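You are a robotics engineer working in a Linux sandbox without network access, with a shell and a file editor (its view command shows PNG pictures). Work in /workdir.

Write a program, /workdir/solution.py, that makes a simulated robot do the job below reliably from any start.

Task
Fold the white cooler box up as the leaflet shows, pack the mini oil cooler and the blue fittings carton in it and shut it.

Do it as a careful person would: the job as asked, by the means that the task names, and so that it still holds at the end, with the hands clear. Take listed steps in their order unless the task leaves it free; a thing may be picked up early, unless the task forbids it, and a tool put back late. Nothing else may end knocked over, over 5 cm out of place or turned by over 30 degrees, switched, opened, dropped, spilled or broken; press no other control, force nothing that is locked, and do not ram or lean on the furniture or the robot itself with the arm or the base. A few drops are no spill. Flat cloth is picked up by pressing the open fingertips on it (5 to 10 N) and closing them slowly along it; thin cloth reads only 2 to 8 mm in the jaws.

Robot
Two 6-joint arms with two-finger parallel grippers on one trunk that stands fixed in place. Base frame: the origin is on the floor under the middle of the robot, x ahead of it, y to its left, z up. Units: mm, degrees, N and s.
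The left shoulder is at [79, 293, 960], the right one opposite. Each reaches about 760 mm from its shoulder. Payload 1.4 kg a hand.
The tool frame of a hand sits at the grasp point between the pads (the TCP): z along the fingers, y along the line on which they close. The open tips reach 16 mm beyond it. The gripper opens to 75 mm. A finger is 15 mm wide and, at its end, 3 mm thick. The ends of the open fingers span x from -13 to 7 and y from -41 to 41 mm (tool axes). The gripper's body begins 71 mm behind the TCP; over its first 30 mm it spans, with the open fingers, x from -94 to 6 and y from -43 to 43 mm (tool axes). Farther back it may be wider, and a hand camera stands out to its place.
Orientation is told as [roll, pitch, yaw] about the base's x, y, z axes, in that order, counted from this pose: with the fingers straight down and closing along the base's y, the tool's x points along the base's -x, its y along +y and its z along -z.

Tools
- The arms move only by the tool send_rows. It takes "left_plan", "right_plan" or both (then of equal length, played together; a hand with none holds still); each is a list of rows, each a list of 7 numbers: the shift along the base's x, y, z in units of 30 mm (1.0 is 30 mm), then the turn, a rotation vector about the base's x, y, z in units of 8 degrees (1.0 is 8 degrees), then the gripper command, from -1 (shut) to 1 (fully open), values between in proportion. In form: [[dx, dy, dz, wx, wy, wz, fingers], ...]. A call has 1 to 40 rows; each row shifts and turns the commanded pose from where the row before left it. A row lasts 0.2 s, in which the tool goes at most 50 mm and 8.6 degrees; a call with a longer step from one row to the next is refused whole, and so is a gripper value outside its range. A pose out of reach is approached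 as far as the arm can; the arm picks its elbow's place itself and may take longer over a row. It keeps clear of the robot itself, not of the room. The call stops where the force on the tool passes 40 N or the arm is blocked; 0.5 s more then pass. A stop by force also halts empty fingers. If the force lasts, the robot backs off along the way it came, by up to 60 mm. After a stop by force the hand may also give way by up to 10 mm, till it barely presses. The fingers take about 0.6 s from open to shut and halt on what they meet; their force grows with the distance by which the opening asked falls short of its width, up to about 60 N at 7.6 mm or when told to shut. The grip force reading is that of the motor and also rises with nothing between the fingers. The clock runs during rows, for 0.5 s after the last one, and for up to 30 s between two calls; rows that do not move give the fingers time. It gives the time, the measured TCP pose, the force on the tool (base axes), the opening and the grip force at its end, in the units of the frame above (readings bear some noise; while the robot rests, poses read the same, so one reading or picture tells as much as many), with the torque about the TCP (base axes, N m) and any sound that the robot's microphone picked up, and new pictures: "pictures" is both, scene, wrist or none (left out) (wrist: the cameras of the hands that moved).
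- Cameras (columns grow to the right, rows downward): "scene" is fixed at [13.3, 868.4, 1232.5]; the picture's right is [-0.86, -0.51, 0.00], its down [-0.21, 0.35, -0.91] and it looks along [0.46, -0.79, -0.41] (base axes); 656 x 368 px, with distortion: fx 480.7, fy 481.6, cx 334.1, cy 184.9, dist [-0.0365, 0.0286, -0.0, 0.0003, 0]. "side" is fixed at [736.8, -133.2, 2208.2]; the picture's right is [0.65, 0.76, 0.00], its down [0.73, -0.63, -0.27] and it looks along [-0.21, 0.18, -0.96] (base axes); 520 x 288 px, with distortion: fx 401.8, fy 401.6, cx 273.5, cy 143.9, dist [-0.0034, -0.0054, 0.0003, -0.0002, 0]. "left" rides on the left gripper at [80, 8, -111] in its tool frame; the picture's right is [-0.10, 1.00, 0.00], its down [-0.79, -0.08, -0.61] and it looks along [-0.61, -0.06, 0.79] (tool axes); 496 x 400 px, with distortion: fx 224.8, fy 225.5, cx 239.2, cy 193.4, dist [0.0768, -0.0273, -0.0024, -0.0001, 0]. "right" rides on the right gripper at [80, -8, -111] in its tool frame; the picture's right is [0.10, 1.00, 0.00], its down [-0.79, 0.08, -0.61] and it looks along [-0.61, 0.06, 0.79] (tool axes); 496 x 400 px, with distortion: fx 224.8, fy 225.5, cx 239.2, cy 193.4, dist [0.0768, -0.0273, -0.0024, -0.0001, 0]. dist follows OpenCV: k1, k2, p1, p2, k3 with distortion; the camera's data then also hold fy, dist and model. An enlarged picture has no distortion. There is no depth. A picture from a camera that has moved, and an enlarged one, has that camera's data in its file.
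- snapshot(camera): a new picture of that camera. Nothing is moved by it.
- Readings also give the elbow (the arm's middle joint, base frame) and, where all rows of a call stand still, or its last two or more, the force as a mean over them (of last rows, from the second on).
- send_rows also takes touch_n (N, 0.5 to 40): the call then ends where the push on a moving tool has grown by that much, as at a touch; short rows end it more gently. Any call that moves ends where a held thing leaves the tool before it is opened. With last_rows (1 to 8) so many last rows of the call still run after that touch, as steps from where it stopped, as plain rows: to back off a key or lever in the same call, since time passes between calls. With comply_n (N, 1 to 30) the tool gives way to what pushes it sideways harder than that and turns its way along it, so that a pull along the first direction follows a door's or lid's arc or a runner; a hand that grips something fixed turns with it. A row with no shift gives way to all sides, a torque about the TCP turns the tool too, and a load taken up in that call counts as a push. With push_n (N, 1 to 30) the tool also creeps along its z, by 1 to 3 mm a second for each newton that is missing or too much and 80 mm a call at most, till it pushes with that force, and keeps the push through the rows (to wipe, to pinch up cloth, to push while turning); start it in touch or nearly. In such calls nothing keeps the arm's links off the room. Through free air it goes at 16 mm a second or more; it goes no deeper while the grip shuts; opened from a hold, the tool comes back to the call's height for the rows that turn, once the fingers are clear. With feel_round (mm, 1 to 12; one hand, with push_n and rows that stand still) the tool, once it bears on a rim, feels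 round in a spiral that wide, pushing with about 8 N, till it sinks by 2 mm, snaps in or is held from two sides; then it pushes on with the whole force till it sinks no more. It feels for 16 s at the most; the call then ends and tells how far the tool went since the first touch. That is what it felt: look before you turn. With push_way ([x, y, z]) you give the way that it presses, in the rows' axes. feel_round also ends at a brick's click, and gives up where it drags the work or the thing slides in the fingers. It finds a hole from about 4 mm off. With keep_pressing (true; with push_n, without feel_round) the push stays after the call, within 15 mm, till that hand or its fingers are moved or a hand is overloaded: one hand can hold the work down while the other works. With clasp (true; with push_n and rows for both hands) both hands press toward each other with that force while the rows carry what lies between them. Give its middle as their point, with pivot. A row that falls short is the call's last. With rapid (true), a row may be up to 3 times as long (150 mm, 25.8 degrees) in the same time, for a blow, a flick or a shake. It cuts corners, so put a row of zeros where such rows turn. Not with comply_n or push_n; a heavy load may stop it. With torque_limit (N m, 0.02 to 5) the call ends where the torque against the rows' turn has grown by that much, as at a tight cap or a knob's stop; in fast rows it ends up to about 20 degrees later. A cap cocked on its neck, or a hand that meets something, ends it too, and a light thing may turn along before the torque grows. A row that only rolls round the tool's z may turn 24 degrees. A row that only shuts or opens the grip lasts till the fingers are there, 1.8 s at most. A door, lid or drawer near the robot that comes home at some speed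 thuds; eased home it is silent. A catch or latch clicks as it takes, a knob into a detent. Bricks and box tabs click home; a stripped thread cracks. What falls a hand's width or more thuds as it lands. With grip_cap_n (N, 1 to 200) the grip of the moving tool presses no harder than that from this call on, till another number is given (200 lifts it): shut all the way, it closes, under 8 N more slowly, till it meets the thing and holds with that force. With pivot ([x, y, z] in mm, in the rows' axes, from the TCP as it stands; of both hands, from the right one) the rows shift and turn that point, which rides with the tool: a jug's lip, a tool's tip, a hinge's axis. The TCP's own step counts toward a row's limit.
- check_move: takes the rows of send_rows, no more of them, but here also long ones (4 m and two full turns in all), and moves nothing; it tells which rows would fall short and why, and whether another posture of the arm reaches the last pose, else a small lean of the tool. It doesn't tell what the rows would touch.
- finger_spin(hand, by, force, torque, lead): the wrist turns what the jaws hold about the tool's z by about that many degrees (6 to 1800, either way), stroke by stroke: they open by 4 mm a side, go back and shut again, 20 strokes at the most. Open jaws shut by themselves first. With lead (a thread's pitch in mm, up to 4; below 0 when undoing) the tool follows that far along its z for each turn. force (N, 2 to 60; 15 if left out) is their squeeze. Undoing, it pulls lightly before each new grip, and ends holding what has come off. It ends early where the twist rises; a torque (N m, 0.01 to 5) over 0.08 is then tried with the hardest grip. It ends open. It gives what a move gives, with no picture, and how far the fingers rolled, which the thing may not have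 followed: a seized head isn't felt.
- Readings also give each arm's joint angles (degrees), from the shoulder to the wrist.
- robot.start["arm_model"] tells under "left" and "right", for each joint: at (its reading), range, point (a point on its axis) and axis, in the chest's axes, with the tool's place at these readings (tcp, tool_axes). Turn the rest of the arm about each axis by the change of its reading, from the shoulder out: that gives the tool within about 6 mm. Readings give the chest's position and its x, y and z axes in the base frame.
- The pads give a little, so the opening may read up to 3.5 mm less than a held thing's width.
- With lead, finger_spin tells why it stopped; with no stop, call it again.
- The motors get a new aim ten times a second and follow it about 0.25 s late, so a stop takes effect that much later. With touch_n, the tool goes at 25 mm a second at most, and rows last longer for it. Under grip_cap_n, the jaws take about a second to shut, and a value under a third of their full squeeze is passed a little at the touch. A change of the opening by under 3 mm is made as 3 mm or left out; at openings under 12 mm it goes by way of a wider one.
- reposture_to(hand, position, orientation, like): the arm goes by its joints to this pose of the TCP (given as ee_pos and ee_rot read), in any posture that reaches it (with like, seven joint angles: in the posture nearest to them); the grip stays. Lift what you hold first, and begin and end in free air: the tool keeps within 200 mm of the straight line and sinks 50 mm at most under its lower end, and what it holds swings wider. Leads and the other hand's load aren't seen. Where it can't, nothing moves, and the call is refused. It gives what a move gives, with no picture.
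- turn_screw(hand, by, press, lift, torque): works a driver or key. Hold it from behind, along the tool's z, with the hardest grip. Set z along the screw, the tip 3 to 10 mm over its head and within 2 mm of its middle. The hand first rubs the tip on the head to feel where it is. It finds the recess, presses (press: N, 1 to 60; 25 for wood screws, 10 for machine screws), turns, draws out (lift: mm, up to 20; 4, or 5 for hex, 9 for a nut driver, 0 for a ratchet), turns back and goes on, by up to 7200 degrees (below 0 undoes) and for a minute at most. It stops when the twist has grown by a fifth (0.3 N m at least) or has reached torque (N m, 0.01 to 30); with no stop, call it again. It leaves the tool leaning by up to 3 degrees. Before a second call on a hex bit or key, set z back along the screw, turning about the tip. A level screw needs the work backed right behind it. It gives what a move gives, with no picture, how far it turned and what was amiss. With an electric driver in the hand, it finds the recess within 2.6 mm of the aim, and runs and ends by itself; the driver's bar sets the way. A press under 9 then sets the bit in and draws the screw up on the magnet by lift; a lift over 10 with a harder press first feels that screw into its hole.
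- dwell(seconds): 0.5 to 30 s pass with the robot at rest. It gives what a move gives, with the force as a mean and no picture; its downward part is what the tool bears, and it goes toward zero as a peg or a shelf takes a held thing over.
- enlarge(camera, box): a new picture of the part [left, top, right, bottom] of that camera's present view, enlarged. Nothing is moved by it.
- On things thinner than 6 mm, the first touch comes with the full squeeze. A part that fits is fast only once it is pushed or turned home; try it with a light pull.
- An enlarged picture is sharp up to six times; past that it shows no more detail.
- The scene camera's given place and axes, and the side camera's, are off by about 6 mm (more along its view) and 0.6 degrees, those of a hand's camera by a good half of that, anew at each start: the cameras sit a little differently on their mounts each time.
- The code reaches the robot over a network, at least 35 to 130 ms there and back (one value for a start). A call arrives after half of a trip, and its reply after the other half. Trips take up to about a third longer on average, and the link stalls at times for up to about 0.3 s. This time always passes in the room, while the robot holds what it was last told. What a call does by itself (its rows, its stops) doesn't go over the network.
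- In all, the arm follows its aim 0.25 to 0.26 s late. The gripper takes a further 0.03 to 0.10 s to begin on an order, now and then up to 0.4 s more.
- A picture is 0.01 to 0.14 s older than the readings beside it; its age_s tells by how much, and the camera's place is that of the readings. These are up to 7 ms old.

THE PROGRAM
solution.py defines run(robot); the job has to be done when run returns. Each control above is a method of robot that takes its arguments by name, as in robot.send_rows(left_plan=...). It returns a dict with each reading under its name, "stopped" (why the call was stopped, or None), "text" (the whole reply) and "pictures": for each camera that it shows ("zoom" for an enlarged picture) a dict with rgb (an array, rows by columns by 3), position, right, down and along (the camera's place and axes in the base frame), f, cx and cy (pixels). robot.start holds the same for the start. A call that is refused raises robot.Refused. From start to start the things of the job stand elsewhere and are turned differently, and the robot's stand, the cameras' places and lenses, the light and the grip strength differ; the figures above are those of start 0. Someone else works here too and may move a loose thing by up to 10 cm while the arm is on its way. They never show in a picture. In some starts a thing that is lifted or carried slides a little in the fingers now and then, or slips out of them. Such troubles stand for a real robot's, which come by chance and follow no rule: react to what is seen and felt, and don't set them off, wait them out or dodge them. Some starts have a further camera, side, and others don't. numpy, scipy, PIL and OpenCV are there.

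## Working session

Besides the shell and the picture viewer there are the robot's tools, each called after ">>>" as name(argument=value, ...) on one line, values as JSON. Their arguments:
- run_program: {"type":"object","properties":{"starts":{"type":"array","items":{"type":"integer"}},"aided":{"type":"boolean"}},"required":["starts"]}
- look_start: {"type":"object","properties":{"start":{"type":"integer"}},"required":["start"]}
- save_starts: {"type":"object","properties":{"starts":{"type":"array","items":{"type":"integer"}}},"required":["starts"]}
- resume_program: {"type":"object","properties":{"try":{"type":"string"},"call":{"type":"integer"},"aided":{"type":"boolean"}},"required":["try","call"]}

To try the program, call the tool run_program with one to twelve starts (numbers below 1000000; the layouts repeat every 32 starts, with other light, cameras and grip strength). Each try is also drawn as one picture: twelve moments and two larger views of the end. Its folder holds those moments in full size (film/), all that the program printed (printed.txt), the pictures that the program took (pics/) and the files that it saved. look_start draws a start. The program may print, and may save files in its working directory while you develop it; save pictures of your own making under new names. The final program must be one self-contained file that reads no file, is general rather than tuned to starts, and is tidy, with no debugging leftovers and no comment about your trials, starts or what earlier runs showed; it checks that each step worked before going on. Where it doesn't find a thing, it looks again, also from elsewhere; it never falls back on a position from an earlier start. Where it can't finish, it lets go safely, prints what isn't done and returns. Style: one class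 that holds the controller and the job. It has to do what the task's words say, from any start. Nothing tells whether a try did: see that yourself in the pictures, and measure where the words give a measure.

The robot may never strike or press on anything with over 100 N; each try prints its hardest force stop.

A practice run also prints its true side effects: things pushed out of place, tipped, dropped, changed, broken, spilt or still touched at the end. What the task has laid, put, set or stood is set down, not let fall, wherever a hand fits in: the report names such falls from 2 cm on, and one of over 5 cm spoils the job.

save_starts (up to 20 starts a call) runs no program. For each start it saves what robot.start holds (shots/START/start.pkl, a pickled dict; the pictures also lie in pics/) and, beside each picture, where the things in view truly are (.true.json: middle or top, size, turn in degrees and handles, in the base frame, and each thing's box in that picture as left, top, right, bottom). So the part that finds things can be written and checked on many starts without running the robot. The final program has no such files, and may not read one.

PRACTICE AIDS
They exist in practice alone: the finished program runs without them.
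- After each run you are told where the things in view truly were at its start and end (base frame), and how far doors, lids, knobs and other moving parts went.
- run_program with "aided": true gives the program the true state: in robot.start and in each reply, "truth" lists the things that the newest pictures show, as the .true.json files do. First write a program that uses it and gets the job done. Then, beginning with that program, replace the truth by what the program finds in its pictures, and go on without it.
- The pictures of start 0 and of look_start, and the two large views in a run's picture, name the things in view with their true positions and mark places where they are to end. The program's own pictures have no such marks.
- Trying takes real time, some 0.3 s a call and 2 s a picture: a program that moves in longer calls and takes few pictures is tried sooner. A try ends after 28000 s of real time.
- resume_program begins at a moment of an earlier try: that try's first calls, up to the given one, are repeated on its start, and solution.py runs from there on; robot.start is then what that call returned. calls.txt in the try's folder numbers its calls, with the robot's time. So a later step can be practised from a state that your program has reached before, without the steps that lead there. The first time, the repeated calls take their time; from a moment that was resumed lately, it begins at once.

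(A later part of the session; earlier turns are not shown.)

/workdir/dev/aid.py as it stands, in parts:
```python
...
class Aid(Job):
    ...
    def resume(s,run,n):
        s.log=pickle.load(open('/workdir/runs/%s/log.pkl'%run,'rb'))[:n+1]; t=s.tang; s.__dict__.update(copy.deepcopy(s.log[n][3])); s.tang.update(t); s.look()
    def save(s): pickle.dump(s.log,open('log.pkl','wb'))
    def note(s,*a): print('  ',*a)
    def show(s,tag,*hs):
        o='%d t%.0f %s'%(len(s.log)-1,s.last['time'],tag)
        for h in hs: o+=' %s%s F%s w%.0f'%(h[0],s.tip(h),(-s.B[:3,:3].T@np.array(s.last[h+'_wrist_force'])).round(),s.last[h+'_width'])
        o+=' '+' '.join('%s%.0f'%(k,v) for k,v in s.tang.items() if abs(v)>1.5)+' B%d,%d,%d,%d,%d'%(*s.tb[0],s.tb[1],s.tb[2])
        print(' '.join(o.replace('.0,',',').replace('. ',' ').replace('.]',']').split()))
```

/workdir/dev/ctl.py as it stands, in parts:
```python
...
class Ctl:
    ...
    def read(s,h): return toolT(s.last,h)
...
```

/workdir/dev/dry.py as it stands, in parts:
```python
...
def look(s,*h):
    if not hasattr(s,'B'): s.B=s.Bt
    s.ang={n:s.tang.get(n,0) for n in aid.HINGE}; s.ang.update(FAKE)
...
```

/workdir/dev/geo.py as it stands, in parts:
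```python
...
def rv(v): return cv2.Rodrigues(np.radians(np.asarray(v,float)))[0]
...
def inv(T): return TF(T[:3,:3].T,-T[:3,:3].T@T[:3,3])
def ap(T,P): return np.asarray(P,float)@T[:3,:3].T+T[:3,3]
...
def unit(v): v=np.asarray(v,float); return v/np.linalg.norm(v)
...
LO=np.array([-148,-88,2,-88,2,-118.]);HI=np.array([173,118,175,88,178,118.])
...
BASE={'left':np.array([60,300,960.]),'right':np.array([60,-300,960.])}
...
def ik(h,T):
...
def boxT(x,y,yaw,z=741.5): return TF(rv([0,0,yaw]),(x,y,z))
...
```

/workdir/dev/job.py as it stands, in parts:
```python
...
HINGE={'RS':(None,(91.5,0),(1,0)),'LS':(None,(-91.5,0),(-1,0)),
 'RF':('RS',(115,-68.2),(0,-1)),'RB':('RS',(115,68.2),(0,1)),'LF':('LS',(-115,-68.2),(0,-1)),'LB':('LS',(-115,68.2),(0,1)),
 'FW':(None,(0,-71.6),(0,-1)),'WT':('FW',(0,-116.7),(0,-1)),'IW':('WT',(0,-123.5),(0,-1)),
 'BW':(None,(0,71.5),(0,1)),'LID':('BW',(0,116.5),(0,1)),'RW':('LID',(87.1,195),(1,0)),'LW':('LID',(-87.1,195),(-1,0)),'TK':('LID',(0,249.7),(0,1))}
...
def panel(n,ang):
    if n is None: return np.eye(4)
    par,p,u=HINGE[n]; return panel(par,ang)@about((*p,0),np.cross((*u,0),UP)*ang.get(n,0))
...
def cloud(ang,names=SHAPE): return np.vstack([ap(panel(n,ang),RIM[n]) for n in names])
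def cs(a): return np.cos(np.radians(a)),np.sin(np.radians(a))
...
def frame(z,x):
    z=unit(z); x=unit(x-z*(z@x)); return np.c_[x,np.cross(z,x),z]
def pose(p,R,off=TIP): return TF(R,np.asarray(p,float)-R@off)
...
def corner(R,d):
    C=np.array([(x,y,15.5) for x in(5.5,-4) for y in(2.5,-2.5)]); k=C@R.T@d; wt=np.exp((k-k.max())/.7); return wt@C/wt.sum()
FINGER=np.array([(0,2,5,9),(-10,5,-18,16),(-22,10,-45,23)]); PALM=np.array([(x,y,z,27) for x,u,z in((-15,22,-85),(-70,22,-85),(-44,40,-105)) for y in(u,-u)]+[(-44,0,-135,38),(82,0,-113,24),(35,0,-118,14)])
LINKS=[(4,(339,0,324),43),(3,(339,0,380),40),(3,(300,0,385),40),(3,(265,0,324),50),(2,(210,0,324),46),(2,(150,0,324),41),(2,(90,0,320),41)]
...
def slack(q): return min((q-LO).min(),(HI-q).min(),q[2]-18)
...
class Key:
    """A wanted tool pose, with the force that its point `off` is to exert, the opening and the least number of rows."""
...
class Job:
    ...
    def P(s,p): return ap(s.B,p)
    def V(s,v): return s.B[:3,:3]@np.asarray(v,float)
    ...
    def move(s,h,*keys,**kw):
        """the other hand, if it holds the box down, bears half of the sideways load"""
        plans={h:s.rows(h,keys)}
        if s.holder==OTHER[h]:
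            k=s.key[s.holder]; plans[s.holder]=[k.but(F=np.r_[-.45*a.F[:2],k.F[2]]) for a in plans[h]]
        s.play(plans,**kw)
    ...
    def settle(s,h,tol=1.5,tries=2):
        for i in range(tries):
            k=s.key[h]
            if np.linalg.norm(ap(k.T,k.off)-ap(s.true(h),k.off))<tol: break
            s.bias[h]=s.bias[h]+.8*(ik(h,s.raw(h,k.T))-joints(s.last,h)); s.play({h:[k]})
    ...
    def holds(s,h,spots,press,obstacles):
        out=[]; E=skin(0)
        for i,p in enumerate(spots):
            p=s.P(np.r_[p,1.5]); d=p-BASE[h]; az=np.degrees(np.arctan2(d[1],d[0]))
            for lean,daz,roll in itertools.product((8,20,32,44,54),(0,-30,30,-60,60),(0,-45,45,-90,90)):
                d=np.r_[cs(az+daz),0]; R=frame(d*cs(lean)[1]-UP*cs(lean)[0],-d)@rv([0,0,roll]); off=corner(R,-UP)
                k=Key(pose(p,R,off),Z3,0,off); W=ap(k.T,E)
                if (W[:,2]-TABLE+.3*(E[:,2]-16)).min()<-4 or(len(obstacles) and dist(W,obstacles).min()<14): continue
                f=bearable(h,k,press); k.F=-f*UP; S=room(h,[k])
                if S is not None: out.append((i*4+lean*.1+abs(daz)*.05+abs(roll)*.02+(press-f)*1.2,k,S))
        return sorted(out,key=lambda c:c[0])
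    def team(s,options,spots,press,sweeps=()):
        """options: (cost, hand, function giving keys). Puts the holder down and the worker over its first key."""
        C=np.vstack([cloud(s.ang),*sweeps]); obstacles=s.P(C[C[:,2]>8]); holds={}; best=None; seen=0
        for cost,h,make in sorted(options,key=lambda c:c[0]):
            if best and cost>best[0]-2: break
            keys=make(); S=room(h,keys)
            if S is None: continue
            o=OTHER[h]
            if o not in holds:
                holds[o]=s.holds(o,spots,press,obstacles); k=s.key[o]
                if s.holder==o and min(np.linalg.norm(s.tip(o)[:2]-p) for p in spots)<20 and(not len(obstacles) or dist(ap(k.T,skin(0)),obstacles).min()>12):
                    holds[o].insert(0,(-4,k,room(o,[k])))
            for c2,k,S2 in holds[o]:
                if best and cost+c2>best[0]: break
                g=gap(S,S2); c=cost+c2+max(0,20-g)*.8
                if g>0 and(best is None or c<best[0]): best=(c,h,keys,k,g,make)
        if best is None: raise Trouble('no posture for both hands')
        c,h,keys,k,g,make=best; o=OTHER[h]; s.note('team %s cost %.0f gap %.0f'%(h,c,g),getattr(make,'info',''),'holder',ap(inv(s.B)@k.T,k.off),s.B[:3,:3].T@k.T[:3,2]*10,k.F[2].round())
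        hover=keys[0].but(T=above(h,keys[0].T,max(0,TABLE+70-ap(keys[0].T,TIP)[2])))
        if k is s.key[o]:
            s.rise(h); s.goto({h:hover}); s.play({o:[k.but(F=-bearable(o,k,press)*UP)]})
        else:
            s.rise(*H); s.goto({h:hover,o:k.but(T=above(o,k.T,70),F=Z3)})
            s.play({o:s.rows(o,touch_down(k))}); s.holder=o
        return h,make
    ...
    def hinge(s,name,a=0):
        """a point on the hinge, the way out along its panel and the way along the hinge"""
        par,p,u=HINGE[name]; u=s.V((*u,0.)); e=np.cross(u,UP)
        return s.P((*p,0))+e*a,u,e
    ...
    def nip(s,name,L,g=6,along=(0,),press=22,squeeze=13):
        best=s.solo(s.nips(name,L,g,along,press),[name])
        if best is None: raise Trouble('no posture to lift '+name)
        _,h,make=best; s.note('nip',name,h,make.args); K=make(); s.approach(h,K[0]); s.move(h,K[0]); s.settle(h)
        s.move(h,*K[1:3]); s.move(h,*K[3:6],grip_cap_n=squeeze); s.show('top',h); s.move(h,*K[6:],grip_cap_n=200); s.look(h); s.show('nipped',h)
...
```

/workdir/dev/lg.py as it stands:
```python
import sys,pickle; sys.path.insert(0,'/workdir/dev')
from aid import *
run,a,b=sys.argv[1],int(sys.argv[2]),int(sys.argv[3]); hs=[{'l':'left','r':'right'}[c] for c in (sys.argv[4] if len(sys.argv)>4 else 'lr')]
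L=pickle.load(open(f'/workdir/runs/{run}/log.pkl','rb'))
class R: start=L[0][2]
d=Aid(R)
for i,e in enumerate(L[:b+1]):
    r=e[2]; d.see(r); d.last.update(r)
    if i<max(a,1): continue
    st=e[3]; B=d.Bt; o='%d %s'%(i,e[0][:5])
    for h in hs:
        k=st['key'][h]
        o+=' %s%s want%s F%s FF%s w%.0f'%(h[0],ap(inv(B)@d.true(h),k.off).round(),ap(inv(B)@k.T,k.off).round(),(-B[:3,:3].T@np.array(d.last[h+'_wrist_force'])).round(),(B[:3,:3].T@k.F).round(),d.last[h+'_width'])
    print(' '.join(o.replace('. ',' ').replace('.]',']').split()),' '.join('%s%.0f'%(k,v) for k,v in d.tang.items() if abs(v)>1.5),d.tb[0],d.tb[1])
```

>>> resume_program(try="028_start10", call=8, aided=true)

```text
start 10: the program ran to its end; ended at 98 s after 35 calls; force stops 0; side effects: none; picture: runs/033_start10/film.png
truly, at the start (base frame, mm): white cooler box middle [433.0, -16.0, 741.0], turned -72.0 degrees; mini oil cooler middle [583.0, -263.0, 753.0], turned 40.0 degrees; white cooler box inside top [435.0, -15.0, 743.0], turned -72.0 degrees; blue fittings carton middle [413.0, -254.0, 753.0], turned 122.0 degrees; folded blue t-shirt middle [482.0, 516.0, 769.0], turned -89.0 degrees; folded blue t-shirt middle [490.0, 507.0, 749.0], turned -91.0 degrees; white cooler box right front ear middle [377.0, -154.0, 741.0], turned to -0.0 degrees (shut 90.0, open 0.0); white cooler box inner wall middle [295.0, -61.0, 741.0], turned to 0.0 degrees (shut 90.0, open 0.0); white cooler box wall top middle [319.0, -53.0, 741.0], turned to -0.0 degrees (shut 90.0, open 0.0); white cooler box right side middle [469.0, -124.0, 741.0], turned to 0.0 degrees (shut 90.0, open 0.0); white cooler box front wall middle [344.0, -45.0, 741.0], turned to -0.0 degrees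 (shut 90.0, open 0.0); white cooler box left side middle [397.0, 93.0, 741.0], turned to 0.0 degrees (shut 90.0, open 0.0); white cooler box left back ear middle [486.0, 122.0, 741.0], turned to 0.0 degrees (shut 90.0, open 0.0); white cooler box left front ear middle [306.0, 62.0, 741.0], turned to -0.0 degrees (shut 90.0, open 0.0); white cooler box right back ear middle [558.0, -94.0, 741.0], turned to 0.0 degrees (shut 90.0, open 0.0); white cooler box left lid wing middle [577.0, 142.0, 741.0], turned to 0.0 degrees (shut 90.0, open 0.0)
truly, at the end (base frame, mm): white cooler box middle [421.0, 81.0, 742.0], turned -41.0 degrees; mini oil cooler middle [583.0, -263.0, 753.0], turned 40.0 degrees; white cooler box inside top [422.0, 83.0, 743.0], turned -41.0 degrees; blue fittings carton middle [413.0, -254.0, 753.0], turned 122.0 degrees; white cooler box left side middle [349.0, 144.0, 764.0], turned to 80.8 degrees (shut 90.0, open 0.0); white cooler box left front ear middle [285.0, 72.0, 764.0], turned to -1.1 degrees (shut 90.0, open 0.0); white cooler box left back ear middle [411.0, 215.0, 764.0], turned to -1.1 degrees (shut 90.0, open 0.0); white cooler box front wall middle [358.0, 11.0, 742.0], turned to 0.3 degrees (shut 90.0, open 0.0); white cooler box back wall middle [483.0, 152.0, 742.0], turned to -0.0 degrees (shut 90.0, open 0.0); white cooler box wall top middle [341.0, -9.0, 742.0], turned to -0.0 degrees (shut 90.0, open 0.0); white cooler box inner wall middle [324.0, -28.0, 742.0], turned to -0.0 degrees (shut 90.0, open 0.0); white cooler box left lid wing middle [466.0, 290.0, 742.0], turned to 0.1 degrees (shut 90.0, open 0.0); white cooler box right side middle [492.0, 18.0, 764.0], turned to 80.3 degrees (shut 90.0, open 0.0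); white cooler box right front ear middle [428.0, -55.0, 764.0], turned to -1.1 degrees (shut 90.0, open 0.0); white cooler box lid middle [542.0, 219.0, 742.0], turned to -0.0 degrees (shut 90.0, open 0.0); white cooler box right back ear middle [554.0, 88.0, 764.0], turned to -1.1 degrees (shut 90.0, open 0.0)
truly, parts that move: white cooler box right front ear turns from 90 (shut) to 0 (open) degrees: -0 at the start, -3.2 to 0.1 on the way, -1.1 at the end; white cooler box inner wall turns from 90 (shut) to 0 (open) degrees: 0 at the start, 0 to 0 on the way, -0 at the end; white cooler box wall top turns from 90 (shut) to 0 (open) degrees: -0 at the start, -0 to -0 on the way, -0 at the end; white cooler box right side turns from 90 (shut) to 0 (open) degrees: 0 at the start, 0 to 136.8 on the way, 80.3 at the end; white cooler box front wall turns from 90 (shut) to 0 (open) degrees: -0 at the start, -0 to 0.4 on the way, 0.3 at the end; white cooler box left side turns from 90 (shut) to 0 (open) degrees: 0 at the start, 0 to 137 on the way, 80.8 at the end; white cooler box left back ear turns from 90 (shut) to 0 (open) degrees: 0 at the start, -3.6 to 0.1 on the way, -1.1 at the end; white cooler box left front ear turns from 90 (shut) to 0 (open) degrees: -0 at the start, -3.4 to 0.2 on the way, -1.1 at the end
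   nip RS right (48, -7, 1, 50)
14 t30 top r[ 84.4 -46.6 -6 ] F[ -5 -0 -20] w41 RS52 B421,74,741,-42,0
15 t33 nipped r[ 87.3 -46.4 41 ] F[1 2 0] w65 RS22 B420,75,742,-42,0
   turn RS right (0, -35, 1, 15)
21 t40 ready r[113.9 1.7 10.4] F[-3 -1 -1] w22 RS22 B420,75,742,-42,0
22 t43 pinched r[107.4 1.9 16.6] F[-1 -1 -0] w2 RS39 B417,77,742,-41,0
23 t46 over r[67.2 2.7 17.1] F[-0 -1 -5] w2 RS136 B418,80,742,-42,0
25 t58 turned r[104.8 -2 56.4] F[-1 -1 1] w20 RS81 B418,80,741,-41,0
   nip LS right (-48, 7, -1, 50)
32 t69 top r[-83.2 -46.5 -5.9] F[ 6 0 -18] w41 LS52 RS80 B417,81,741,-41,0
33 t72 nipped r[-82.4 -41.2 43.7] F[-1 3 -1] w66 LS21 RS80 B417,80,741,-41,0
   turn LS right (0, 35, -1, 28)
39 t80 ready r[-114.8 1.9 8.3] F[ 1 -0 -1] w22 LS21 RS80 B417,80,741,-41,0
40 t82 pinched r[-106.6 2.4 21.7] F[ 1 -1 1] w2 LS47 RS80 B418,79,742,-41,0
41 t86 over r[-67.7 3.5 19.2] F[-0 0 -3] w2 LS137 RS80 B422,80,742,-41,0
43 t98 turned r[-101.3 -3 55.1] F[-1 -0 0] w20 LS81 RS80 B421,81,742,-41,0
```

```bash
cd /workdir
python - <<'E'
s=open('dev/job.py').read()
s=s.replace("getattr(make,'info','')","getattr(make,'args','')")
s+='''    def ears(s,name,over,rest):
        side,(x,y),(_,out)=HINGE[name]; way=np.sign(x)
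        def make(b,sg,r):
            def key(th,w,upright=88,depth=16,**kw):
                T=s.B@panel(name,{side:upright,name:th}); R=T[:3,:3]@frame((-way,np.tan(np.radians(b))*out,0),(0,sg*out,0))
                return Key(pose(ap(T,(way*(134.4-depth),y+out*r,0)),R),Z3,w,**kw)
            th,up=s.ang[name],s.ang[side]; half=(up+88)/2
            return [key(th,24,up,-14),key(th,24,up,rows=3),key(th,3,up,rows=5,shut=True),*[key(t,3,shut=True) for t in np.linspace(th,over,7)[1:]],
                    *[key(t,3,half,shut=True) for t in np.linspace(over,rest,4)[1:]],key(rest,14,up,rows=2),key(rest,14,up,-16)]
        return [(abs(b)*.3+abs(r-33)*.3,h,partial(make,b,sg,r)) for h in H for b in(0,10,-10,20,-20) for sg in(1,-1) for r in(33,24)]
    def ear(s,name,over=145,rest=82):
        spots=[(0,0),(0,185),(0,-140),(50,185),(-50,185),(0,94),(50,0),(-50,0),(0,-94),(0,265)]
        h,make=s.team(s.ears(name,over,rest),spots,10,[cloud({**s.ang,name:b},[name]) for b in(45,90,over)])
        K=make(); s.move(h,K[0]); s.settle(h); s.move(h,K[1]); s.move(h,K[2],grip_cap_n=30); s.show('pinched',h); s.move(h,*K[3:9]); s.show('over',h)
        s.move(h,*K[9:],grip_cap_n=200); s.look(h); s.show('turned',h)
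'''
open('dev/job.py','w').write(s)
E
cat > solution.py <<'E'
import sys; sys.path.insert(0,'/workdir/dev')
from aid import *
def run(robot):
    s=Aid(robot); s.resume('033_start10',43)
    try:
        for n,o in(('RF',145),('LF',155),('LB',150),('RB',145)):
            s.ear(n,o)
    except Trouble as e: print('TROUBLE',e)
    finally: s.save()
E
timeout 200 python dev/dry.py 10 033_start10 43 2>&1 | cut -c1-200 | grep -v "^[0-9]"
```

```text
TROUBLE no posture for both hands
dry ok 0 calls, sim 0 s, cpu 0 s
```

```bash
cd /workdir; cat > dev/t8.py <<'E'
import sys; sys.path.insert(0,'/workdir/dev')
from job import *
np.set_printoptions(precision=0,suppress=True,linewidth=200)
class J(Job):
    def __init__(s,B): s.B=B; s.ang={n:0 for n in HINGE}; s.ang.update(RS=80,LS=80)
s=J(boxT(421,81,-41))
for n in('RF','LF','LB','RB'):
    for c,h,m in s.ears(n,145,82):
        if m.args[2]!=33 or abs(m.args[0])==10: continue
        K=m(); o=''
        for k in K[1:9]:
            q=ik(h,k.T); o+='-' if q is None else 'e' if q[2]<30 else str(np.argmin(np.minimum(q-LO,HI-q))+1) if slack(q)<4 else 'x'
        print(n,h[0],m.args[:2],o,end=' | ')
    print()
E
python dev/t8.py
```

```text
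RF l (0, 1) --xxeexx | RF l (0, -1) --x66666 | RF l (20, 1) -------- | RF l (20, -1) --6eeee6 | RF l (-20, 1) --xxxxxx | RF l (-20, -1) --x6666x | RF r (0, 1) xxxxxxx6 | RF r (0, -1) 6666xxxx | RF r (20, 1) ----exx6 | RF r (20, -1) 66666xxx | RF r (-20, 1) xxxxxxxe | RF r (-20, -1) 6666xx-- | 
LF l (0, 1) xxx66666 | LF l (0, -1) xxxxxxxx | LF l (20, 1) xxx66666 | LF l (20, -1) xxxxxxxx | LF l (-20, 1) xx666666 | LF l (-20, -1) xxxxxxxx | LF r (0, 1) xxxxxxx6 | LF r (0, -1) 6666xxxx | LF r (20, 1) ----xxx6 | LF r (20, -1) 66666xxx | LF r (-20, 1) xxxxxx66 | LF r (-20, -1) 6666xx-- | 
LB l (0, 1) xx66666x | LB l (0, -1) xxxxxxxx | LB l (20, 1) xx66666x | LB l (20, -1) xxxxxxxx | LB l (-20, 1) 6666666x | LB l (-20, -1) xxxxxxxx | LB r (0, 1) -------- | LB r (0, -1) -------e | LB r (20, 1) 666----- | LB r (20, -1) -------- | LB r (-20, 1) -------e | LB r (-20, -1) ------66 | 
RB l (0, 1) -------- | RB l (0, -1) --e66666 | RB l (20, 1) -------- | RB l (20, -1) -------- | RB l (-20, 1) --exxxxx | RB l (-20, -1) --ex6666 | RB r (0, 1) -------- | RB r (0, -1) -------- | RB r (20, 1) 666----- | RB r (20, -1) -------- | RB r (-20, 1) -------- | RB r (-20, -1) ------66 | 
```

```bash
cd /workdir; python - <<'E'
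s=open('dev/job.py').read()
i=s.index("    def ears(s,")
s=s[:i]+'''    def ears(s,name,over,depth=14,r=36):
        side,(x,y),(_,out)=HINGE[name]; way=np.sign(x); up=s.ang[side]; start=s.ang[name]
        def make(h,lean,roll):
            R=leaning(h,s.P((x,y,0)),lean,roll)
            def key(th,f=1,back=0,lift=0,**kw):
                T=s.B@panel(name,{side:min(up+f*10*cs(th)[0],92),name:th}); n=T[:3,2]
                return Key(pose(ap(T,(way*(134.4-depth),y+out*r,-1.5-back))+UP*lift,R,leading(R,n,depth)),n*f*1.5,**kw)
            return [key(start,0,9,depth+14),key(start,0,9,rows=3),*[key(t) for t in np.linspace(start,over,8)[1:]],key(over,rows=3),
                    key(over-25,.5),key(over-50,0),key(70,0,5),key(70,0,5,depth+16)]
        return [(lean*.25+3*max(0,leaning(h,s.P((x,y,0)),0,roll)[:,0]@s.V((0,out,0))+1),h,partial(make,h,lean,roll)) for h in H for lean in(0,12,24,36) for roll in range(-90,91,30)]
    def ear(s,name,over=145):
        spots=[(0,0),(0,185),(0,-140),(50,185),(-50,185),(0,94),(50,0),(-50,0),(0,-94),(0,265)]
        h,make=s.team(s.ears(name,over),spots,12,[cloud({**s.ang,name:b},[name]) for b in(45,90,over)])
        K=make(); s.move(h,K[0]); s.settle(h); s.move(h,*K[1:10]); s.show('over',h); s.note(ap(inv(s.B)@K[9].T,TIP))
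        s.move(h,*K[10:]); s.look(h); s.show('turned',h)
'''
s=s.replace("FINGER=np.array(",'''def leaning(h,p,lean,roll=0,swing=0):
    """tool axes at p, the fingers leaning away from the shoulder"""
    d=rv(UP*swing)@unit((p-BASE[h])*(1,1,0)); c,sn=cs(lean)
    return frame(d*sn-UP*c,-d)@rv([0,0,roll])
def leading(R,n,depth):
    """the tip, set forward to the plane in which the shut fingers, so deep behind an edge, meet a face that they push along n"""
    C=np.array([(x,y*(3+.16*d),16-d) for d in(0,depth) for x in(6.5,-5-d) for y in(1,-1)]); m=R.T@n
    return TIP+m*((C-TIP)@m).max()
FINGER=np.array(''')
open('dev/job.py','w').write(s)
E
timeout 200 python dev/dry.py 10 033_start10 43 2>&1 | cut -c1-200 | grep -v "^[0-9]"
```

```text
   team right cost 7 gap 131 ('right', 0, 90) holder [ -0.  185.    1.5] [ 1.2  0.7 -9.9] -12.0
   [ 70.5 -46.2  37.1]
   team right cost 7 gap 45 ('right', 0, -90) holder [ -0.  185.    1.5] [ 1.2  0.7 -9.9] -12.0
   [-73.2 -41.9  36.5]
   team left cost 4 gap 26 ('left', 0, -60) holder [-0.  -0.   1.5] [ 0.2  5.3 -8.5] -12.0
   [-77.   40.8  35. ]
   team left cost 9 gap 19 ('left', 12, -90) holder [-0.  -0.   1.5] [ 0.3  6.9 -7.2] -12.0
   [74.5 43.3 35.9]
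dry ok 26 calls, sim 61 s, cpu 18 s
```

>>> resume_program(try="033_start10", call=43, aided=true)

```text
start 10: the program ran to its end; ended at 175 s after 32 calls; force stops 0; side effects: parcel is still touched; picture: runs/034_start10/film.png
truly, at the start (base frame, mm): white cooler box middle [433.0, -16.0, 741.0], turned -72.0 degrees; mini oil cooler middle [583.0, -263.0, 753.0], turned 40.0 degrees; white cooler box inside top [435.0, -15.0, 743.0], turned -72.0 degrees; blue fittings carton middle [413.0, -254.0, 753.0], turned 122.0 degrees; folded blue t-shirt middle [482.0, 516.0, 769.0], turned -89.0 degrees; folded blue t-shirt middle [490.0, 507.0, 749.0], turned -91.0 degrees; white cooler box right front ear middle [377.0, -154.0, 741.0], turned to -0.0 degrees (shut 90.0, open 0.0); white cooler box inner wall middle [295.0, -61.0, 741.0], turned to 0.0 degrees (shut 90.0, open 0.0); white cooler box wall top middle [319.0, -53.0, 741.0], turned to -0.0 degrees (shut 90.0, open 0.0); white cooler box right side middle [469.0, -124.0, 741.0], turned to 0.0 degrees (shut 90.0, open 0.0); white cooler box front wall middle [344.0, -45.0, 741.0], turned to -0.0 degrees (shut 90.0, open 0.0); white cooler box left side middle [397.0, 93.0, 741.0], turned to 0.0 degrees (shut 90.0, open 0.0); white cooler box left back ear middle [486.0, 122.0, 741.0], turned to 0.0 degrees (shut 90.0, open 0.0); white cooler box left front ear middle [306.0, 62.0, 741.0], turned to -0.0 degrees (shut 90.0, open 0.0); white cooler box right back ear middle [558.0, -94.0, 741.0], turned to 0.0 degrees (shut 90.0, open 0.0); white cooler box left lid wing middle [577.0, 142.0, 741.0], turned to 0.0 degrees (shut 90.0, open 0.0)
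truly, at the end (base frame, mm): white cooler box middle [423.0, 84.0, 741.0], turned -41.0 degrees; mini oil cooler middle [583.0, -263.0, 753.0], turned 40.0 degrees; white cooler box inside top [424.0, 86.0, 743.0], turned -41.0 degrees; blue fittings carton middle [413.0, -254.0, 753.0], turned 122.0 degrees; white cooler box right back ear middle [528.0, 90.0, 770.0], turned to 77.4 degrees (shut 90.0, open 0.0); white cooler box front wall middle [361.0, 14.0, 741.0], turned to -0.0 degrees (shut 90.0, open 0.0); white cooler box back wall middle [486.0, 155.0, 741.0], turned to 0.0 degrees (shut 90.0, open 0.0); white cooler box left front ear middle [314.0, 74.0, 771.0], turned to 64.7 degrees (shut 90.0, open 0.0); white cooler box left side middle [349.0, 150.0, 763.0], turned to 70.5 degrees (shut 90.0, open 0.0); white cooler box right side middle [497.0, 19.0, 763.0], turned to 73.1 degrees (shut 90.0, open 0.0); white cooler box right front ear middle [424.0, -28.0, 770.0], turned to 58.0 degrees (shut 90.0, open 0.0); white cooler box wall top middle [344.0, -6.0, 742.0], turned to 0.0 degrees (shut 90.0, open 0.0); white cooler box left back ear middle [413.0, 187.0, 771.0], turned to 85.3 degrees (shut 90.0, open 0.0); white cooler box right lid wing middle [624.0, 155.0, 742.0], turned to 0.3 degrees (shut 90.0, open 0.0); white cooler box inner wall middle [327.0, -25.0, 742.0], turned to 0.0 degrees (shut 90.0, open 0.0); white cooler box lid middle [545.0, 222.0, 741.0], turned to -0.0 degrees (shut 90.0, open 0.0)
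truly, parts that move: white cooler box right front ear turns from 90 (shut) to 0 (open) degrees: -0 at the start, -3.2 to 112.6 on the way, 58 at the end; white cooler box inner wall turns from 90 (shut) to 0 (open) degrees: 0 at the start, 0 to 0 on the way, 0 at the end; white cooler box wall top turns from 90 (shut) to 0 (open) degrees: -0 at the start, -0 to -0 on the way, 0 at the end; white cooler box right side turns from 90 (shut) to 0 (open) degrees: 0 at the start, 0 to 136.8 on the way, 73.1 at the end; white cooler box front wall turns from 90 (shut) to 0 (open) degrees: -0 at the start, -0.7 to 0.4 on the way, -0 at the end; white cooler box left side turns from 90 (shut) to 0 (open) degrees: 0 at the start, 0 to 137 on the way, 70.5 at the end; white cooler box left back ear turns from 90 (shut) to 0 (open) degrees: 0 at the start, -3.6 to 164 on the way, 85.3 at the end; white cooler box left front ear turns from 90 (shut) to 0 (open) degrees: -0 at the start, -3.4 to 127 on the way, 64.7 at the end
   team right cost 7 gap 130 ('right', 0, 90) holder [ -0.  185.    1.5] [ 1.2  0.7 -9.9] -12.0
49 t115 over r[ 68.5 -61 34.3] F[1 5 1] w0 LS81 RS82 RF113 BW3 LID2 B421,82,748,-41,4
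   [ 70.4 -46.3  37.2]
50 t116 turned r[ 67.9 -94.3 61.9] F[1 0 0] w0 LS81 RS81 RF58 B421,81,741,-41,0
   team right cost -2 gap 41 ('right', 0, -90) holder [ -0.1 185.    1.5] [ 1.2  0.7 -9.9] -12.0
57 t135 over r[-74.4 -61.5 34.3] F[-1 5 -1] w0 LS78 RS81 LF127 RF58 BW3 B421,82,745,-41,3
   [-73.3 -41.9  36.5]
58 t136 turned r[-69.2 -94.9 61.3] F[-0 -0 1] w0 LS79 RS81 LF65 RF58 B421,81,742,-41,0
   team left cost 4 gap 26 ('left', 0, -60) holder [-0.   0.   1.5] [ 0.2  5.3 -8.5] -12.0
65 t153 over l[-86.4 36.9 34.1] F[-1 -2 -0] w0 LS71 RS81 LF65 RF58 LB164 B421,82,741,-41,0
   [-78.1  40.8  35.4]
66 t155 turned l[-69.3 92.7 62.8] F[-0 -0 1] w0 LS70 RS81 LF65 RF58 LB86 B421,82,741,-41,0
   team left cost 9 gap 20 ('left', 12, -90) holder [0.  0.  1.5] [ 0.2  6.9 -7.2] -12.0
74 t174 over l[76.6 41.6 34.4] F[ 2 -1 0] w0 LS70 RS73 LF65 RF58 LB85 RB148 B423,84,741,-41,0
   [74.2 43.3 35.8]
75 t175 turned l[65.3 91 54.8] F[-1 1 1] w0 LS70 RS73 LF65 RF58 LB85 RB77 B423,84,741,-41,0
```

```bash
cd /workdir; python - <<'E'
s=open('dev/job.py').read()
i=s.index("    def ears(s,")
s=s[:i]+'''    def ears(s,name,over,depth=31,r=38):
        side,(x,y),(_,out)=HINGE[name]; way=np.sign(x); up=s.ang[side]; start=s.ang[name]
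        def make(R):
            def key(th,f=1,back=0,lift=0,**kw):
                T=s.B@panel(name,{side:up+f*3*cs(th)[0],name:th}); n=T[:3,2]
                return Key(pose(ap(T,(way*(134.4-depth),y+out*r,-1.5-back))+UP*lift,R,leading(R,n,depth)),n*f*2.5,**kw)
            return [key(start,0,9,depth+14),key(start,0,9,rows=4),*[key(t) for t in np.linspace(start,over,8)[1:]],key(over,rows=2),
                    key(over-25,.5),key(over-50,0),key(70,0,5),key(70,0,5,depth+16)]
        found=[]
        for h,lean,roll in itertools.product(H,(0,10,20,32),range(-90,91,30)):
            R=leaning(h,s.P((x,y,0)),lean,roll); N=[(s.B@panel(name,{side:up,name:th}))[:3,2] for th in(30,90,over)]
            high=[(leading(R,n,depth)-leading(R,n,0))@R.T@n for n in N]
            found.append((lean*.15+np.dot(high,(.1,.2,1.5)),h,partial(make,R)))
        return found
    def ear(s,name,over=145):
        spots=[(0,0),(50,0),(-50,0),(0,185),(0,-140),(50,185),(-50,185),(0,94),(0,-94),(0,265)]
        h,make=s.team(s.ears(name,over),spots,14,[cloud({**s.ang,name:b},[name]) for b in(45,90,over)])
        K=make(); s.move(h,K[0]); s.settle(h); s.move(h,*K[1:10]); s.show('over',h); s.note(ap(inv(s.B)@K[9].T,TIP),s.B[:3,:3].T@K[9].T[:3,2]*10)
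        s.settle(h,3); s.show('over',h); s.move(h,*K[10:]); s.look(h); s.show('turned',h)
'''
s=s.replace("getattr(make,'args','')","")
s=s.replace("%(h,c,g),,","%(h,c,g),")
open('dev/job.py','w').write(s)
E
sed -i "s/(('RF',145),('LF',155),('LB',150),('RB',145))/(('RF',145),('LF',145),('LB',145),('RB',145))/" solution.py
timeout 200 python dev/dry.py 10 033_start10 43 2>&1 | cut -c1-200 | tail -1
```

```text
dry ok 26 calls, sim 56 s, cpu 24 s
```

>>> resume_program(try="033_start10", call=43, aided=true)

```text
start 10: the program ran to its end; ended at 145 s after 20 calls; force stops 0; side effects: parcel is still touched; picture: runs/035_start10/film.png
truly, at the start (base frame, mm): white cooler box middle [433.0, -16.0, 741.0], turned -72.0 degrees; mini oil cooler middle [583.0, -263.0, 753.0], turned 40.0 degrees; white cooler box inside top [435.0, -15.0, 743.0], turned -72.0 degrees; blue fittings carton middle [413.0, -254.0, 753.0], turned 122.0 degrees; folded blue t-shirt middle [482.0, 516.0, 769.0], turned -89.0 degrees; folded blue t-shirt middle [490.0, 507.0, 749.0], turned -91.0 degrees; white cooler box right front ear middle [377.0, -154.0, 741.0], turned to -0.0 degrees (shut 90.0, open 0.0); white cooler box inner wall middle [295.0, -61.0, 741.0], turned to 0.0 degrees (shut 90.0, open 0.0); white cooler box wall top middle [319.0, -53.0, 741.0], turned to -0.0 degrees (shut 90.0, open 0.0); white cooler box right side middle [469.0, -124.0, 741.0], turned to 0.0 degrees (shut 90.0, open 0.0); white cooler box front wall middle [344.0, -45.0, 741.0], turned to -0.0 degrees (shut 90.0, open 0.0); white cooler box left side middle [397.0, 93.0, 741.0], turned to 0.0 degrees (shut 90.0, open 0.0); white cooler box left back ear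 middle [486.0, 122.0, 741.0], turned to 0.0 degrees (shut 90.0, open 0.0); white cooler box left front ear middle [306.0, 62.0, 741.0], turned to -0.0 degrees (shut 90.0, open 0.0); white cooler box right back ear middle [558.0, -94.0, 741.0], turned to 0.0 degrees (shut 90.0, open 0.0); white cooler box left lid wing middle [577.0, 142.0, 741.0], turned to 0.0 degrees (shut 90.0, open 0.0)
truly, at the end (base frame, mm): white cooler box middle [421.0, 81.0, 741.0], turned -41.0 degrees; mini oil cooler middle [583.0, -263.0, 753.0], turned 40.0 degrees; white cooler box inside top [422.0, 82.0, 743.0], turned -41.0 degrees; blue fittings carton middle [413.0, -254.0, 753.0], turned 122.0 degrees; white cooler box left front ear middle [326.0, 73.0, 768.0], turned to 88.5 degrees (shut 90.0, open 0.0); white cooler box front wall middle [359.0, 10.0, 742.0], turned to 0.3 degrees (shut 90.0, open 0.0); white cooler box wall top middle [342.0, -9.0, 742.0], turned to -0.0 degrees (shut 90.0, open 0.0); white cooler box inner wall middle [325.0, -29.0, 742.0], turned to -0.0 degrees (shut 90.0, open 0.0); white cooler box right front ear middle [426.0, -21.0, 771.0], turned to 80.4 degrees (shut 90.0, open 0.0); white cooler box right side middle [495.0, 16.0, 763.0], turned to 73.7 degrees (shut 90.0, open 0.0); white cooler box left side middle [350.0, 144.0, 764.0], turned to 81.0 degrees (shut 90.0, open 0.0); white cooler box back wall middle [484.0, 151.0, 741.0], turned to 0.0 degrees (shut 90.0, open 0.0); white cooler box right back ear middle [557.0, 86.0, 763.0], turned to -1.1 degrees (shut 90.0, open 0.0); white cooler box left back ear middle [412.0, 214.0, 764.0], turned to -1.1 degrees (shut 90.0, open 0.0); white cooler box lid middle [542.0, 218.0,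 742.0], turned to -0.0 degrees (shut 90.0, open 0.0); white cooler box right lid wing middle [622.0, 151.0, 742.0], turned to 0.3 degrees (shut 90.0, open 0.0)
truly, parts that move: white cooler box right front ear turns from 90 (shut) to 0 (open) degrees: -0 at the start, -1.1 to 149 on the way, 80.4 at the end; white cooler box inner wall turns from 90 (shut) to 0 (open) degrees: 0 at the start, 0 to 0 on the way, -0 at the end; white cooler box wall top turns from 90 (shut) to 0 (open) degrees: -0 at the start, -0 to -0 on the way, -0 at the end; white cooler box right side turns from 90 (shut) to 0 (open) degrees: 0 at the start, 0 to 80.3 on the way, 73.7 at the end; white cooler box front wall turns from 90 (shut) to 0 (open) degrees: -0 at the start, -0 to 0.3 on the way, 0.3 at the end; white cooler box left side turns from 90 (shut) to 0 (open) degrees: 0 at the start, 0 to 82.6 on the way, 81 at the end; white cooler box left back ear turns from 90 (shut) to 0 (open) degrees: 0 at the start, -1.1 to 0 on the way, -1.1 at the end; white cooler box left front ear turns from 90 (shut) to 0 (open) degrees: -0 at the start, -1.1 to 166 on the way, 88.5 at the end
   team right cost 14 gap 21 holder [0.  0.  1.5] [ 5.  -1.8 -8.5] -14.0
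48 t113 over r[ 73.3 -34.7 24.3] F[ 1 2 -0] w0 LS81 RS74 RF149 B421,81,741,-41,0
   [ 67.  -41.2  17.5] [ 1.5  5.1 -8.5]
50 t115 over r[ 69.3 -39.1 19.3] F[ 0 2 -1] w0 LS81 RS74 RF145 B421,81,741,-41,0
51 t117 turned r[ 57.2 -110.5 54.6] F[ 1 -0 1] w0 LS81 RS74 RF80 B421,81,741,-41,0
   team left cost 17 gap 30 holder [ 0.  -0.   1.5] [-5.9  3.7 -7.2] -14.0
60 t142 over l[-77.2 -37.9 19.4] F[-0 1 -0] w0 LS77 RS74 LF166 RF80 B421,81,741,-41,0
   [-63.8 -43.4  17.9] [ 1.7  0.  -9.8]
62 t143 over l[-65.6 -39.4 20.3] F[-0 1 -1] w0 LS83 RS74 LF155 RF80 B421,81,741,-41,0
TROUBLE left hand out of reach, approached as far as the arm canrow 5 (row 5: the arm would meet the other arm; short by 17.0 mm and 0.0 degrees)
```

```bash
cd /workdir; python - <<'E'
s=open('dev/job.py').read()
s=s.replace("n*f*2.5,**kw)","n*f*1.3,**kw)").replace("c=cost+c2+max(0,20-g)*.8","c=cost+c2+max(0,50-g)*.5").replace("out.append((i*4+lean*.1","out.append((i*1.5+lean*.1")
s=s.replace("s.move(h,*K[1:10]); s.show('over',h); s.note(ap(inv(s.B)@K[9].T,TIP),s.B[:3,:3].T@K[9].T[:3,2]*10)\n        s.settle(h,3); s.show('over',h)","s.move(h,*K[1:8]); s.settle(h,3,1); s.move(h,*K[8:10]); s.settle(h,3,1); s.show('over',h)")
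s+='''    def rolls(s):
        def make(a,b,sg):
            _,u,e=s.hinge('FW')
            def key(p,n,lam,w,F,**kw):
                c,sn=cs(lam); R=frame(-u*sn-UP*c+e*np.tan(np.radians(b)),sg*e); y=-np.sign(R[:,1]@u)
                return Key(pose(p,R,off:=(corner(R,-UP)[0],y*(w/2+1.5+np.clip(4*y*R[:,1]@n,-1.5,1.5)),16)),F,w,off,**kw)
            def chain(th,bend,r,lam,w,f,**kw):
                T=s.B@panel('IW',{'FW':th,'WT':min(bend*.6,90),'IW':bend-min(bend*.6,90)}); n=T[:3,2]
                return key(ap(T,(a,-123.5-r,-1.5)),n,lam,w,n*f if bend<100 else -UP*f,**kw)
            low=lambda y,z,f=0,**kw:key(s.P((a,y,z)),-u,50,0,-f*UP,**kw)
            span=lambda bend:8.5+30*cs(bend-90)[0]+1.5*cs(bend-90)[1]
            return [low(-178,18),low(-176,3.3,1,rows=4),low(-160,3.3,1,rows=4),chain(10,16,33,50,0,2.5,rows=2),chain(32,22,30,48,0,3.5,rows=2),chain(60,25,30,40,0,3.5,rows=2),
                    chain(90,25,30,28,0,5,rows=2),chain(91,55,30,15,12,9,rows=3),chain(91,85,30,3,46,10,rows=3),
                    *[chain(90,x,30,0,span(x),f,rows=3) for x,f in((110,10),(130,10),(150,10),(165,10),(180,10))]]
        return [(abs(a)*.05+abs(b)*.15,h,partial(make,a,b,sg)) for h in H for a in(0,20,-20) for b in(0,12,-12,25,-25) for sg in(1,-1)]
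    def roll(s):
        spots=[(0,30),(40,30),(-40,30),(0,10)]
        h,make=s.team(s.rolls(),spots,22,[cloud({**s.ang,'FW':90,'WT':b},['FW','IW']) for b in(0,45,90)])
        K=make(); s.note(make.args); s.move(h,K[0]); s.settle(h)
        for k in K[1:]:
            s.move(h,k); s.show('%s'%ap(inv(s.B)@k.T,k.off)[1:].round(),h)
'''
open('dev/job.py','w').write(s)
E
cat > solution.py <<'E'
import sys; sys.path.insert(0,'/workdir/dev')
from aid import *
def run(robot):
    s=Aid(robot); s.resume('033_start10',43)
    try:
        for n in('RF','LF','LB','RB'): s.ear(n,148)
        s.nip('IW',43.1,g=10,along=(0,15,-15),press=24,squeeze=15)
        s.roll()
    except Trouble as e: print('TROUBLE',e)
    finally: s.save()
E
timeout 300 python dev/dry.py 10 033_start10 43 2>&1 | cut -c1-200 | grep -v "^[0-9]"
```

```text
   team right cost 12 gap 61 holder [ -0.  185.    1.5] [ 1.2  0.7 -9.9] -14.0
   team right cost 13 gap 53 holder [  0.  185.    1.5] [ 1.2  0.7 -9.9] -14.0
   team left cost 8 gap 65 holder [50.  -0.   1.5] [-2.   4.9 -8.5] -14.0
   team left cost 14 gap 54 holder [   0.  -140.     1.5] [ 0.1  1.4 -9.9] -14.0
   nip IW left (15, 0, 1, 50)
   team right cost 9 gap 51 holder [ 0.  30.   1.5] [ 3.6 -3.9 -8.5] -22.0
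   (20, 0, 1)
dry ok 53 calls, sim 97 s, cpu 29 s
```

>>> resume_program(try="033_start10", call=43, aided=true)

```text
start 10: the program ran to its end; ended at 209 s after 58 calls; force stops 1, the hardest at 40 N; side effects: parcel is still touched; picture: runs/036_start10/film.png
truly, at the start (base frame, mm): white cooler box middle [433.0, -16.0, 741.0], turned -72.0 degrees; mini oil cooler middle [583.0, -263.0, 753.0], turned 40.0 degrees; white cooler box inside top [435.0, -15.0, 743.0], turned -72.0 degrees; blue fittings carton middle [413.0, -254.0, 753.0], turned 122.0 degrees; folded blue t-shirt middle [482.0, 516.0, 769.0], turned -89.0 degrees; folded blue t-shirt middle [490.0, 507.0, 749.0], turned -91.0 degrees; white cooler box right front ear middle [377.0, -154.0, 741.0], turned to -0.0 degrees (shut 90.0, open 0.0); white cooler box inner wall middle [295.0, -61.0, 741.0], turned to 0.0 degrees (shut 90.0, open 0.0); white cooler box wall top middle [319.0, -53.0, 741.0], turned to -0.0 degrees (shut 90.0, open 0.0); white cooler box right side middle [469.0, -124.0, 741.0], turned to 0.0 degrees (shut 90.0, open 0.0); white cooler box front wall middle [344.0, -45.0, 741.0], turned to -0.0 degrees (shut 90.0, open 0.0); white cooler box left side middle [397.0, 93.0, 741.0], turned to 0.0 degrees (shut 90.0, open 0.0); white cooler box left back ear middle [486.0, 122.0, 741.0], turned to 0.0 degrees (shut 90.0, open 0.0); white cooler box left front ear middle [306.0, 62.0, 741.0], turned to -0.0 degrees (shut 90.0, open 0.0); white cooler box right back ear middle [558.0, -94.0, 741.0], turned to 0.0 degrees (shut 90.0, open 0.0); white cooler box left lid wing middle [577.0, 142.0, 741.0], turned to 0.0 degrees (shut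 90.0, open 0.0)
truly, at the end (base frame, mm): white cooler box middle [426.0, 78.0, 741.0], turned -34.0 degrees; mini oil cooler middle [583.0, -263.0, 753.0], turned 40.0 degrees; white cooler box inside top [427.0, 79.0, 743.0], turned -34.0 degrees; blue fittings carton middle [413.0, -254.0, 753.0], turned 122.0 degrees; white cooler box inner wall middle [346.0, -42.0, 749.0], turned to 20.5 degrees (shut 90.0, open 0.0); white cooler box back wall middle [479.0, 156.0, 742.0], turned to 0.0 degrees (shut 90.0, open 0.0); white cooler box wall top middle [359.0, -22.0, 742.0], turned to -0.1 degrees (shut 90.0, open 0.0); white cooler box front wall middle [374.0, 0.0, 742.0], turned to 0.0 degrees (shut 90.0, open 0.0); white cooler box left side middle [342.0, 134.0, 762.0], turned to 64.8 degrees (shut 90.0, open 0.0); white cooler box right side middle [505.0, 25.0, 764.0], turned to 80.6 degrees (shut 90.0, open 0.0); white cooler box left back ear middle [395.0, 211.0, 763.0], turned to 3.9 degrees (shut 90.0, open 0.0); white cooler box right front ear middle [451.0, -55.0, 764.0], turned to 1.6 degrees (shut 90.0, open 0.0); white cooler box right back ear middle [557.0, 103.0, 764.0], turned to 1.2 degrees (shut 90.0, open 0.0); white cooler box left front ear middle [290.0, 53.0, 763.0], turned to 3.6 degrees (shut 90.0, open 0.0); white cooler box lid middle [528.0, 230.0, 741.0], turned to -0.0 degrees (shut 90.0, open 0.0); white cooler box left lid wing middle [443.0, 290.0, 742.0], turned to 0.4 degrees (shut 90.0, open 0.0)
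truly, parts that move: white cooler box right front ear turns from 90 (shut) to 0 (open) degrees: -0 at the start, -1.1 to 3.1 on the way, 1.6 at the end; white cooler box inner wall turns from 90 (shut) to 0 (open) degrees: 0 at the start, 0 to 49.6 on the way, 20.5 at the end; white cooler box wall top turns from 90 (shut) to 0 (open) degrees: -0 at the start, -0.3 to 7.4 on the way, -0.1 at the end; white cooler box right side turns from 90 (shut) to 0 (open) degrees: 0 at the start, 0 to 129.4 on the way, 80.6 at the end; white cooler box front wall turns from 90 (shut) to 0 (open) degrees: -0 at the start, -1.2 to 0.8 on the way, 0 at the end; white cooler box left side turns from 90 (shut) to 0 (open) degrees: 0 at the start, 0 to 127.9 on the way, 64.8 at the end; white cooler box left back ear turns from 90 (shut) to 0 (open) degrees: 0 at the start, -1.3 to 16.8 on the way, 3.9 at the end; white cooler box left front ear turns from 90 (shut) to 0 (open) degrees: -0 at the start, -1.1 to 3.9 on the way, 3.6 at the end
   team right cost 12 gap 61 holder [ -0.  185.    1.5] [ 1.2  0.7 -9.9] -14.0
51 t116 over r[ 71.5 -29.8 19 ] F[-1 -1 -2] w0 LS81 RS129 B415,91,741,-44,0
52 t118 turned r[ 79.9 -120 55.1] F[ 0 -0 -0] w0 LS81 RS81 RF3 B414,92,742,-44,0
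   team right cost 11 gap 32 holder [  2.9 181.7   1.5] [ 1.1  0.8 -9.9] -14.0
62 t137 over r[-69.7 -28.1 21.2] F[ 1 2 -1] w0 LS128 RS81 RF3 B424,88,741,-42,0
63 t139 turned r[ -81.5 -117.9 56 ] F[-0 -1 1] w0 LS81 RS81 LF4 RF3 B425,86,742,-42,0
   team left cost 8 gap 66 holder [50.  -0.   1.5] [-2.1  4.9 -8.5] -14.0
73 t156 over l[-80.2 42.8 17.2] F[ 5 -9 -3] w0 LS104 RS80 LF3 RF3 LB17 BW-2 LID2 B424,65,742,-34,1
74 t157 turned l[-61.5 77.4 59.7] F[-0 -0 0] w0 LS82 RS80 LF3 RF3 LB4 B431,67,741,-37,0
   team left cost 15 gap 69 holder [  -0.  -140.     1.5] [ 0.7  3.4 -9.4] -14.0
84 t175 over l[74.1 40.6 24.8] F[ 1 -1 -4] w0 LS81 RS128 LF3 LB4 B430,71,742,-37,0
85 t177 turned l[63.1 76.3 44.8] F[-1 0 0] w0 LS81 RS83 LF3 RF2 LB4 B425,77,742,-34,0
   nip IW left (15, 0, 1, 50)
92 t192 top l[ -12.7 -110.5 -5.3] F[ 0 5 -20] w42 LS65 RS81 LF4 RF2 LB4 WT7 IW50 B425,77,742,-34,0
93 t195 nipped l[ -13 -115.9 37.3] F[ 2 -1 0] w68 LS65 RS81 LF4 RF2 LB4 IW20 B426,79,742,-34,0
   team right cost 9 gap 51 holder [ 0.  30.   1.5] [ 3.2 -4.3 -8.5] -22.0
   (20, 0, 1)
100 t207 [-176 3] r[ 19.9 -178.4 1.7] F[-0 4 -4] w0 LS65 RS81 LF4 RF2 LB4 IW20 B426,79,741,-34,0
TROUBLE stopped in row 4 (right hand): the force on the tool passed its limit at 40 N (the readings are from after the stop); the commanded pose is now the measured one
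```

```bash
cd /workdir; python dev/lg.py 036_start10 45 52 r | cut -c1-150;  python dev/lg.py 036_start10 69 73 l| cut -c1-150; python - <<'E'
import sys,pickle; sys.path.insert(0,'/workdir/dev')
from aid import *
for run,n,h in(('036',48,'right'),('036',59,'right'),('036',70,'left'),('036',81,'left'),('035',48,'right'),('035',60,'left'),('034',49,'right')):
    st=pickle.load(open(f'/workdir/runs/{run}_start10/log.pkl','rb'))[n][3]; R=st['B'][:3,:3].T@st['key'][h].T[:3,:3]; print(run,n,'z',R[:,2]*10,'x',R[:,0]*10)
E
```

```text
45 send_ r[ 145 -106 67] want[ 145 -105 68] F[-0 2 0] FF[0 0 0] w0 LS81 RS80 [421.0, 81.0, 742.0] -41.0
46 send_ r[ 146 -106 67] want[ 145 -105 68] F[0 2 0] FF[0 0 0] w0 LS81 RS80 [421.0, 81.0, 741.0] -41.0
47 send_ r[ 146 -105 48] want[ 145 -105 48] F[ 0 -0 0] FF[0 0 0] w0 LS81 RS80 [421.0, 81.0, 741.0] -41.0
48 send_ r[ 86 -67 24] want[ 73 -52 19] F[-1 2 -2] FF[ 1 1 -0] w0 LS81 RS124 RF2 [415.0, 91.0, 742.0] -44.0
49 send_ r[ 82 -39 22] want[ 73 -52 19] F[-2 2 -1] FF[ 1 1 -0] w0 LS81 RS128 [415.0, 91.0, 741.0] -44.0
50 send_ r[ 83 -23 21] want[ 80 -40 17] F[-0 3 -2] FF[ 1 1 -0] w0 LS81 RS129 [415.0, 91.0, 741.0] -44.0
51 send_ r[ 84 -30 19] want[ 80 -40 17] F[-1 -1 -2] FF[ 1 1 -0] w0 LS81 RS129 [415.0, 91.0, 741.0] -44.0
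52 send_ r[ 80 -120 55] want[ 88 -114 63] F[ 0 -0 -0] FF[0 0 0] w0 LS81 RS81 RF3 [414.0, 92.0, 742.0] -44.0
69 send_ l[-121 105 50] want[-120 106 53] F[-0 -1 0] FF[0 0 0] w0 LS81 RS80 LF4 RF3 [424.0, 86.0, 741.0] -42.0
70 send_ l[-82 86 19] want[-61 60 18] F[ 2 -8 -3] FF[-1 -1 -0] w0 LS105 RS80 LF3 RF3 LB17 BW-3 LID2 [425.0, 79.0, 742.0] -39.0
71 send_ l[-81 81 19] want[-63 67 18] F[ 5 -10 -3] FF[-1 -1 -0] w0 LS105 RS80 LF3 RF3 LB17 BW-3 LID2 [426.0, 73.0, 742.0] -37.0
72 send_ l[-84 77 18] want[-73 59 17] F[ 3 -11 -4] FF[-1 -1 -0] w0 LS104 RS80 LF3 RF3 LB17 BW-2 LID2 [425.0, 70.0, 742.0] -36.0
73 send_ l[-84 72 17] want[-72 67 17] F[ 4 -10 -3] FF[-1 -1 -0] w0 LS104 RS80 LF3 RF3 LB17 BW-2 LID2 [424.0, 65.0, 742.0] -34.0
036 48 z [  0.   0. -10.] x [ 9.6 -2.8  0. ]
036 59 z [  0.   0. -10.] x [-9.6 -2.8  0. ]
036 70 z [  0.   0. -10.] x [ -0.6 -10.    0. ]
036 81 z [ 3.4  0.7 -9.4] x [ 1.9 -9.8 -0. ]
035 48 z [ 1.5  5.1 -8.5] x [ 9.6 -2.8 -0. ]
035 60 z [ 1.7  0.  -9.8] x [-0.2 10.  -0. ]
034 49 z [  0.   0. -10.] x [-9.6  2.8  0. ]
```

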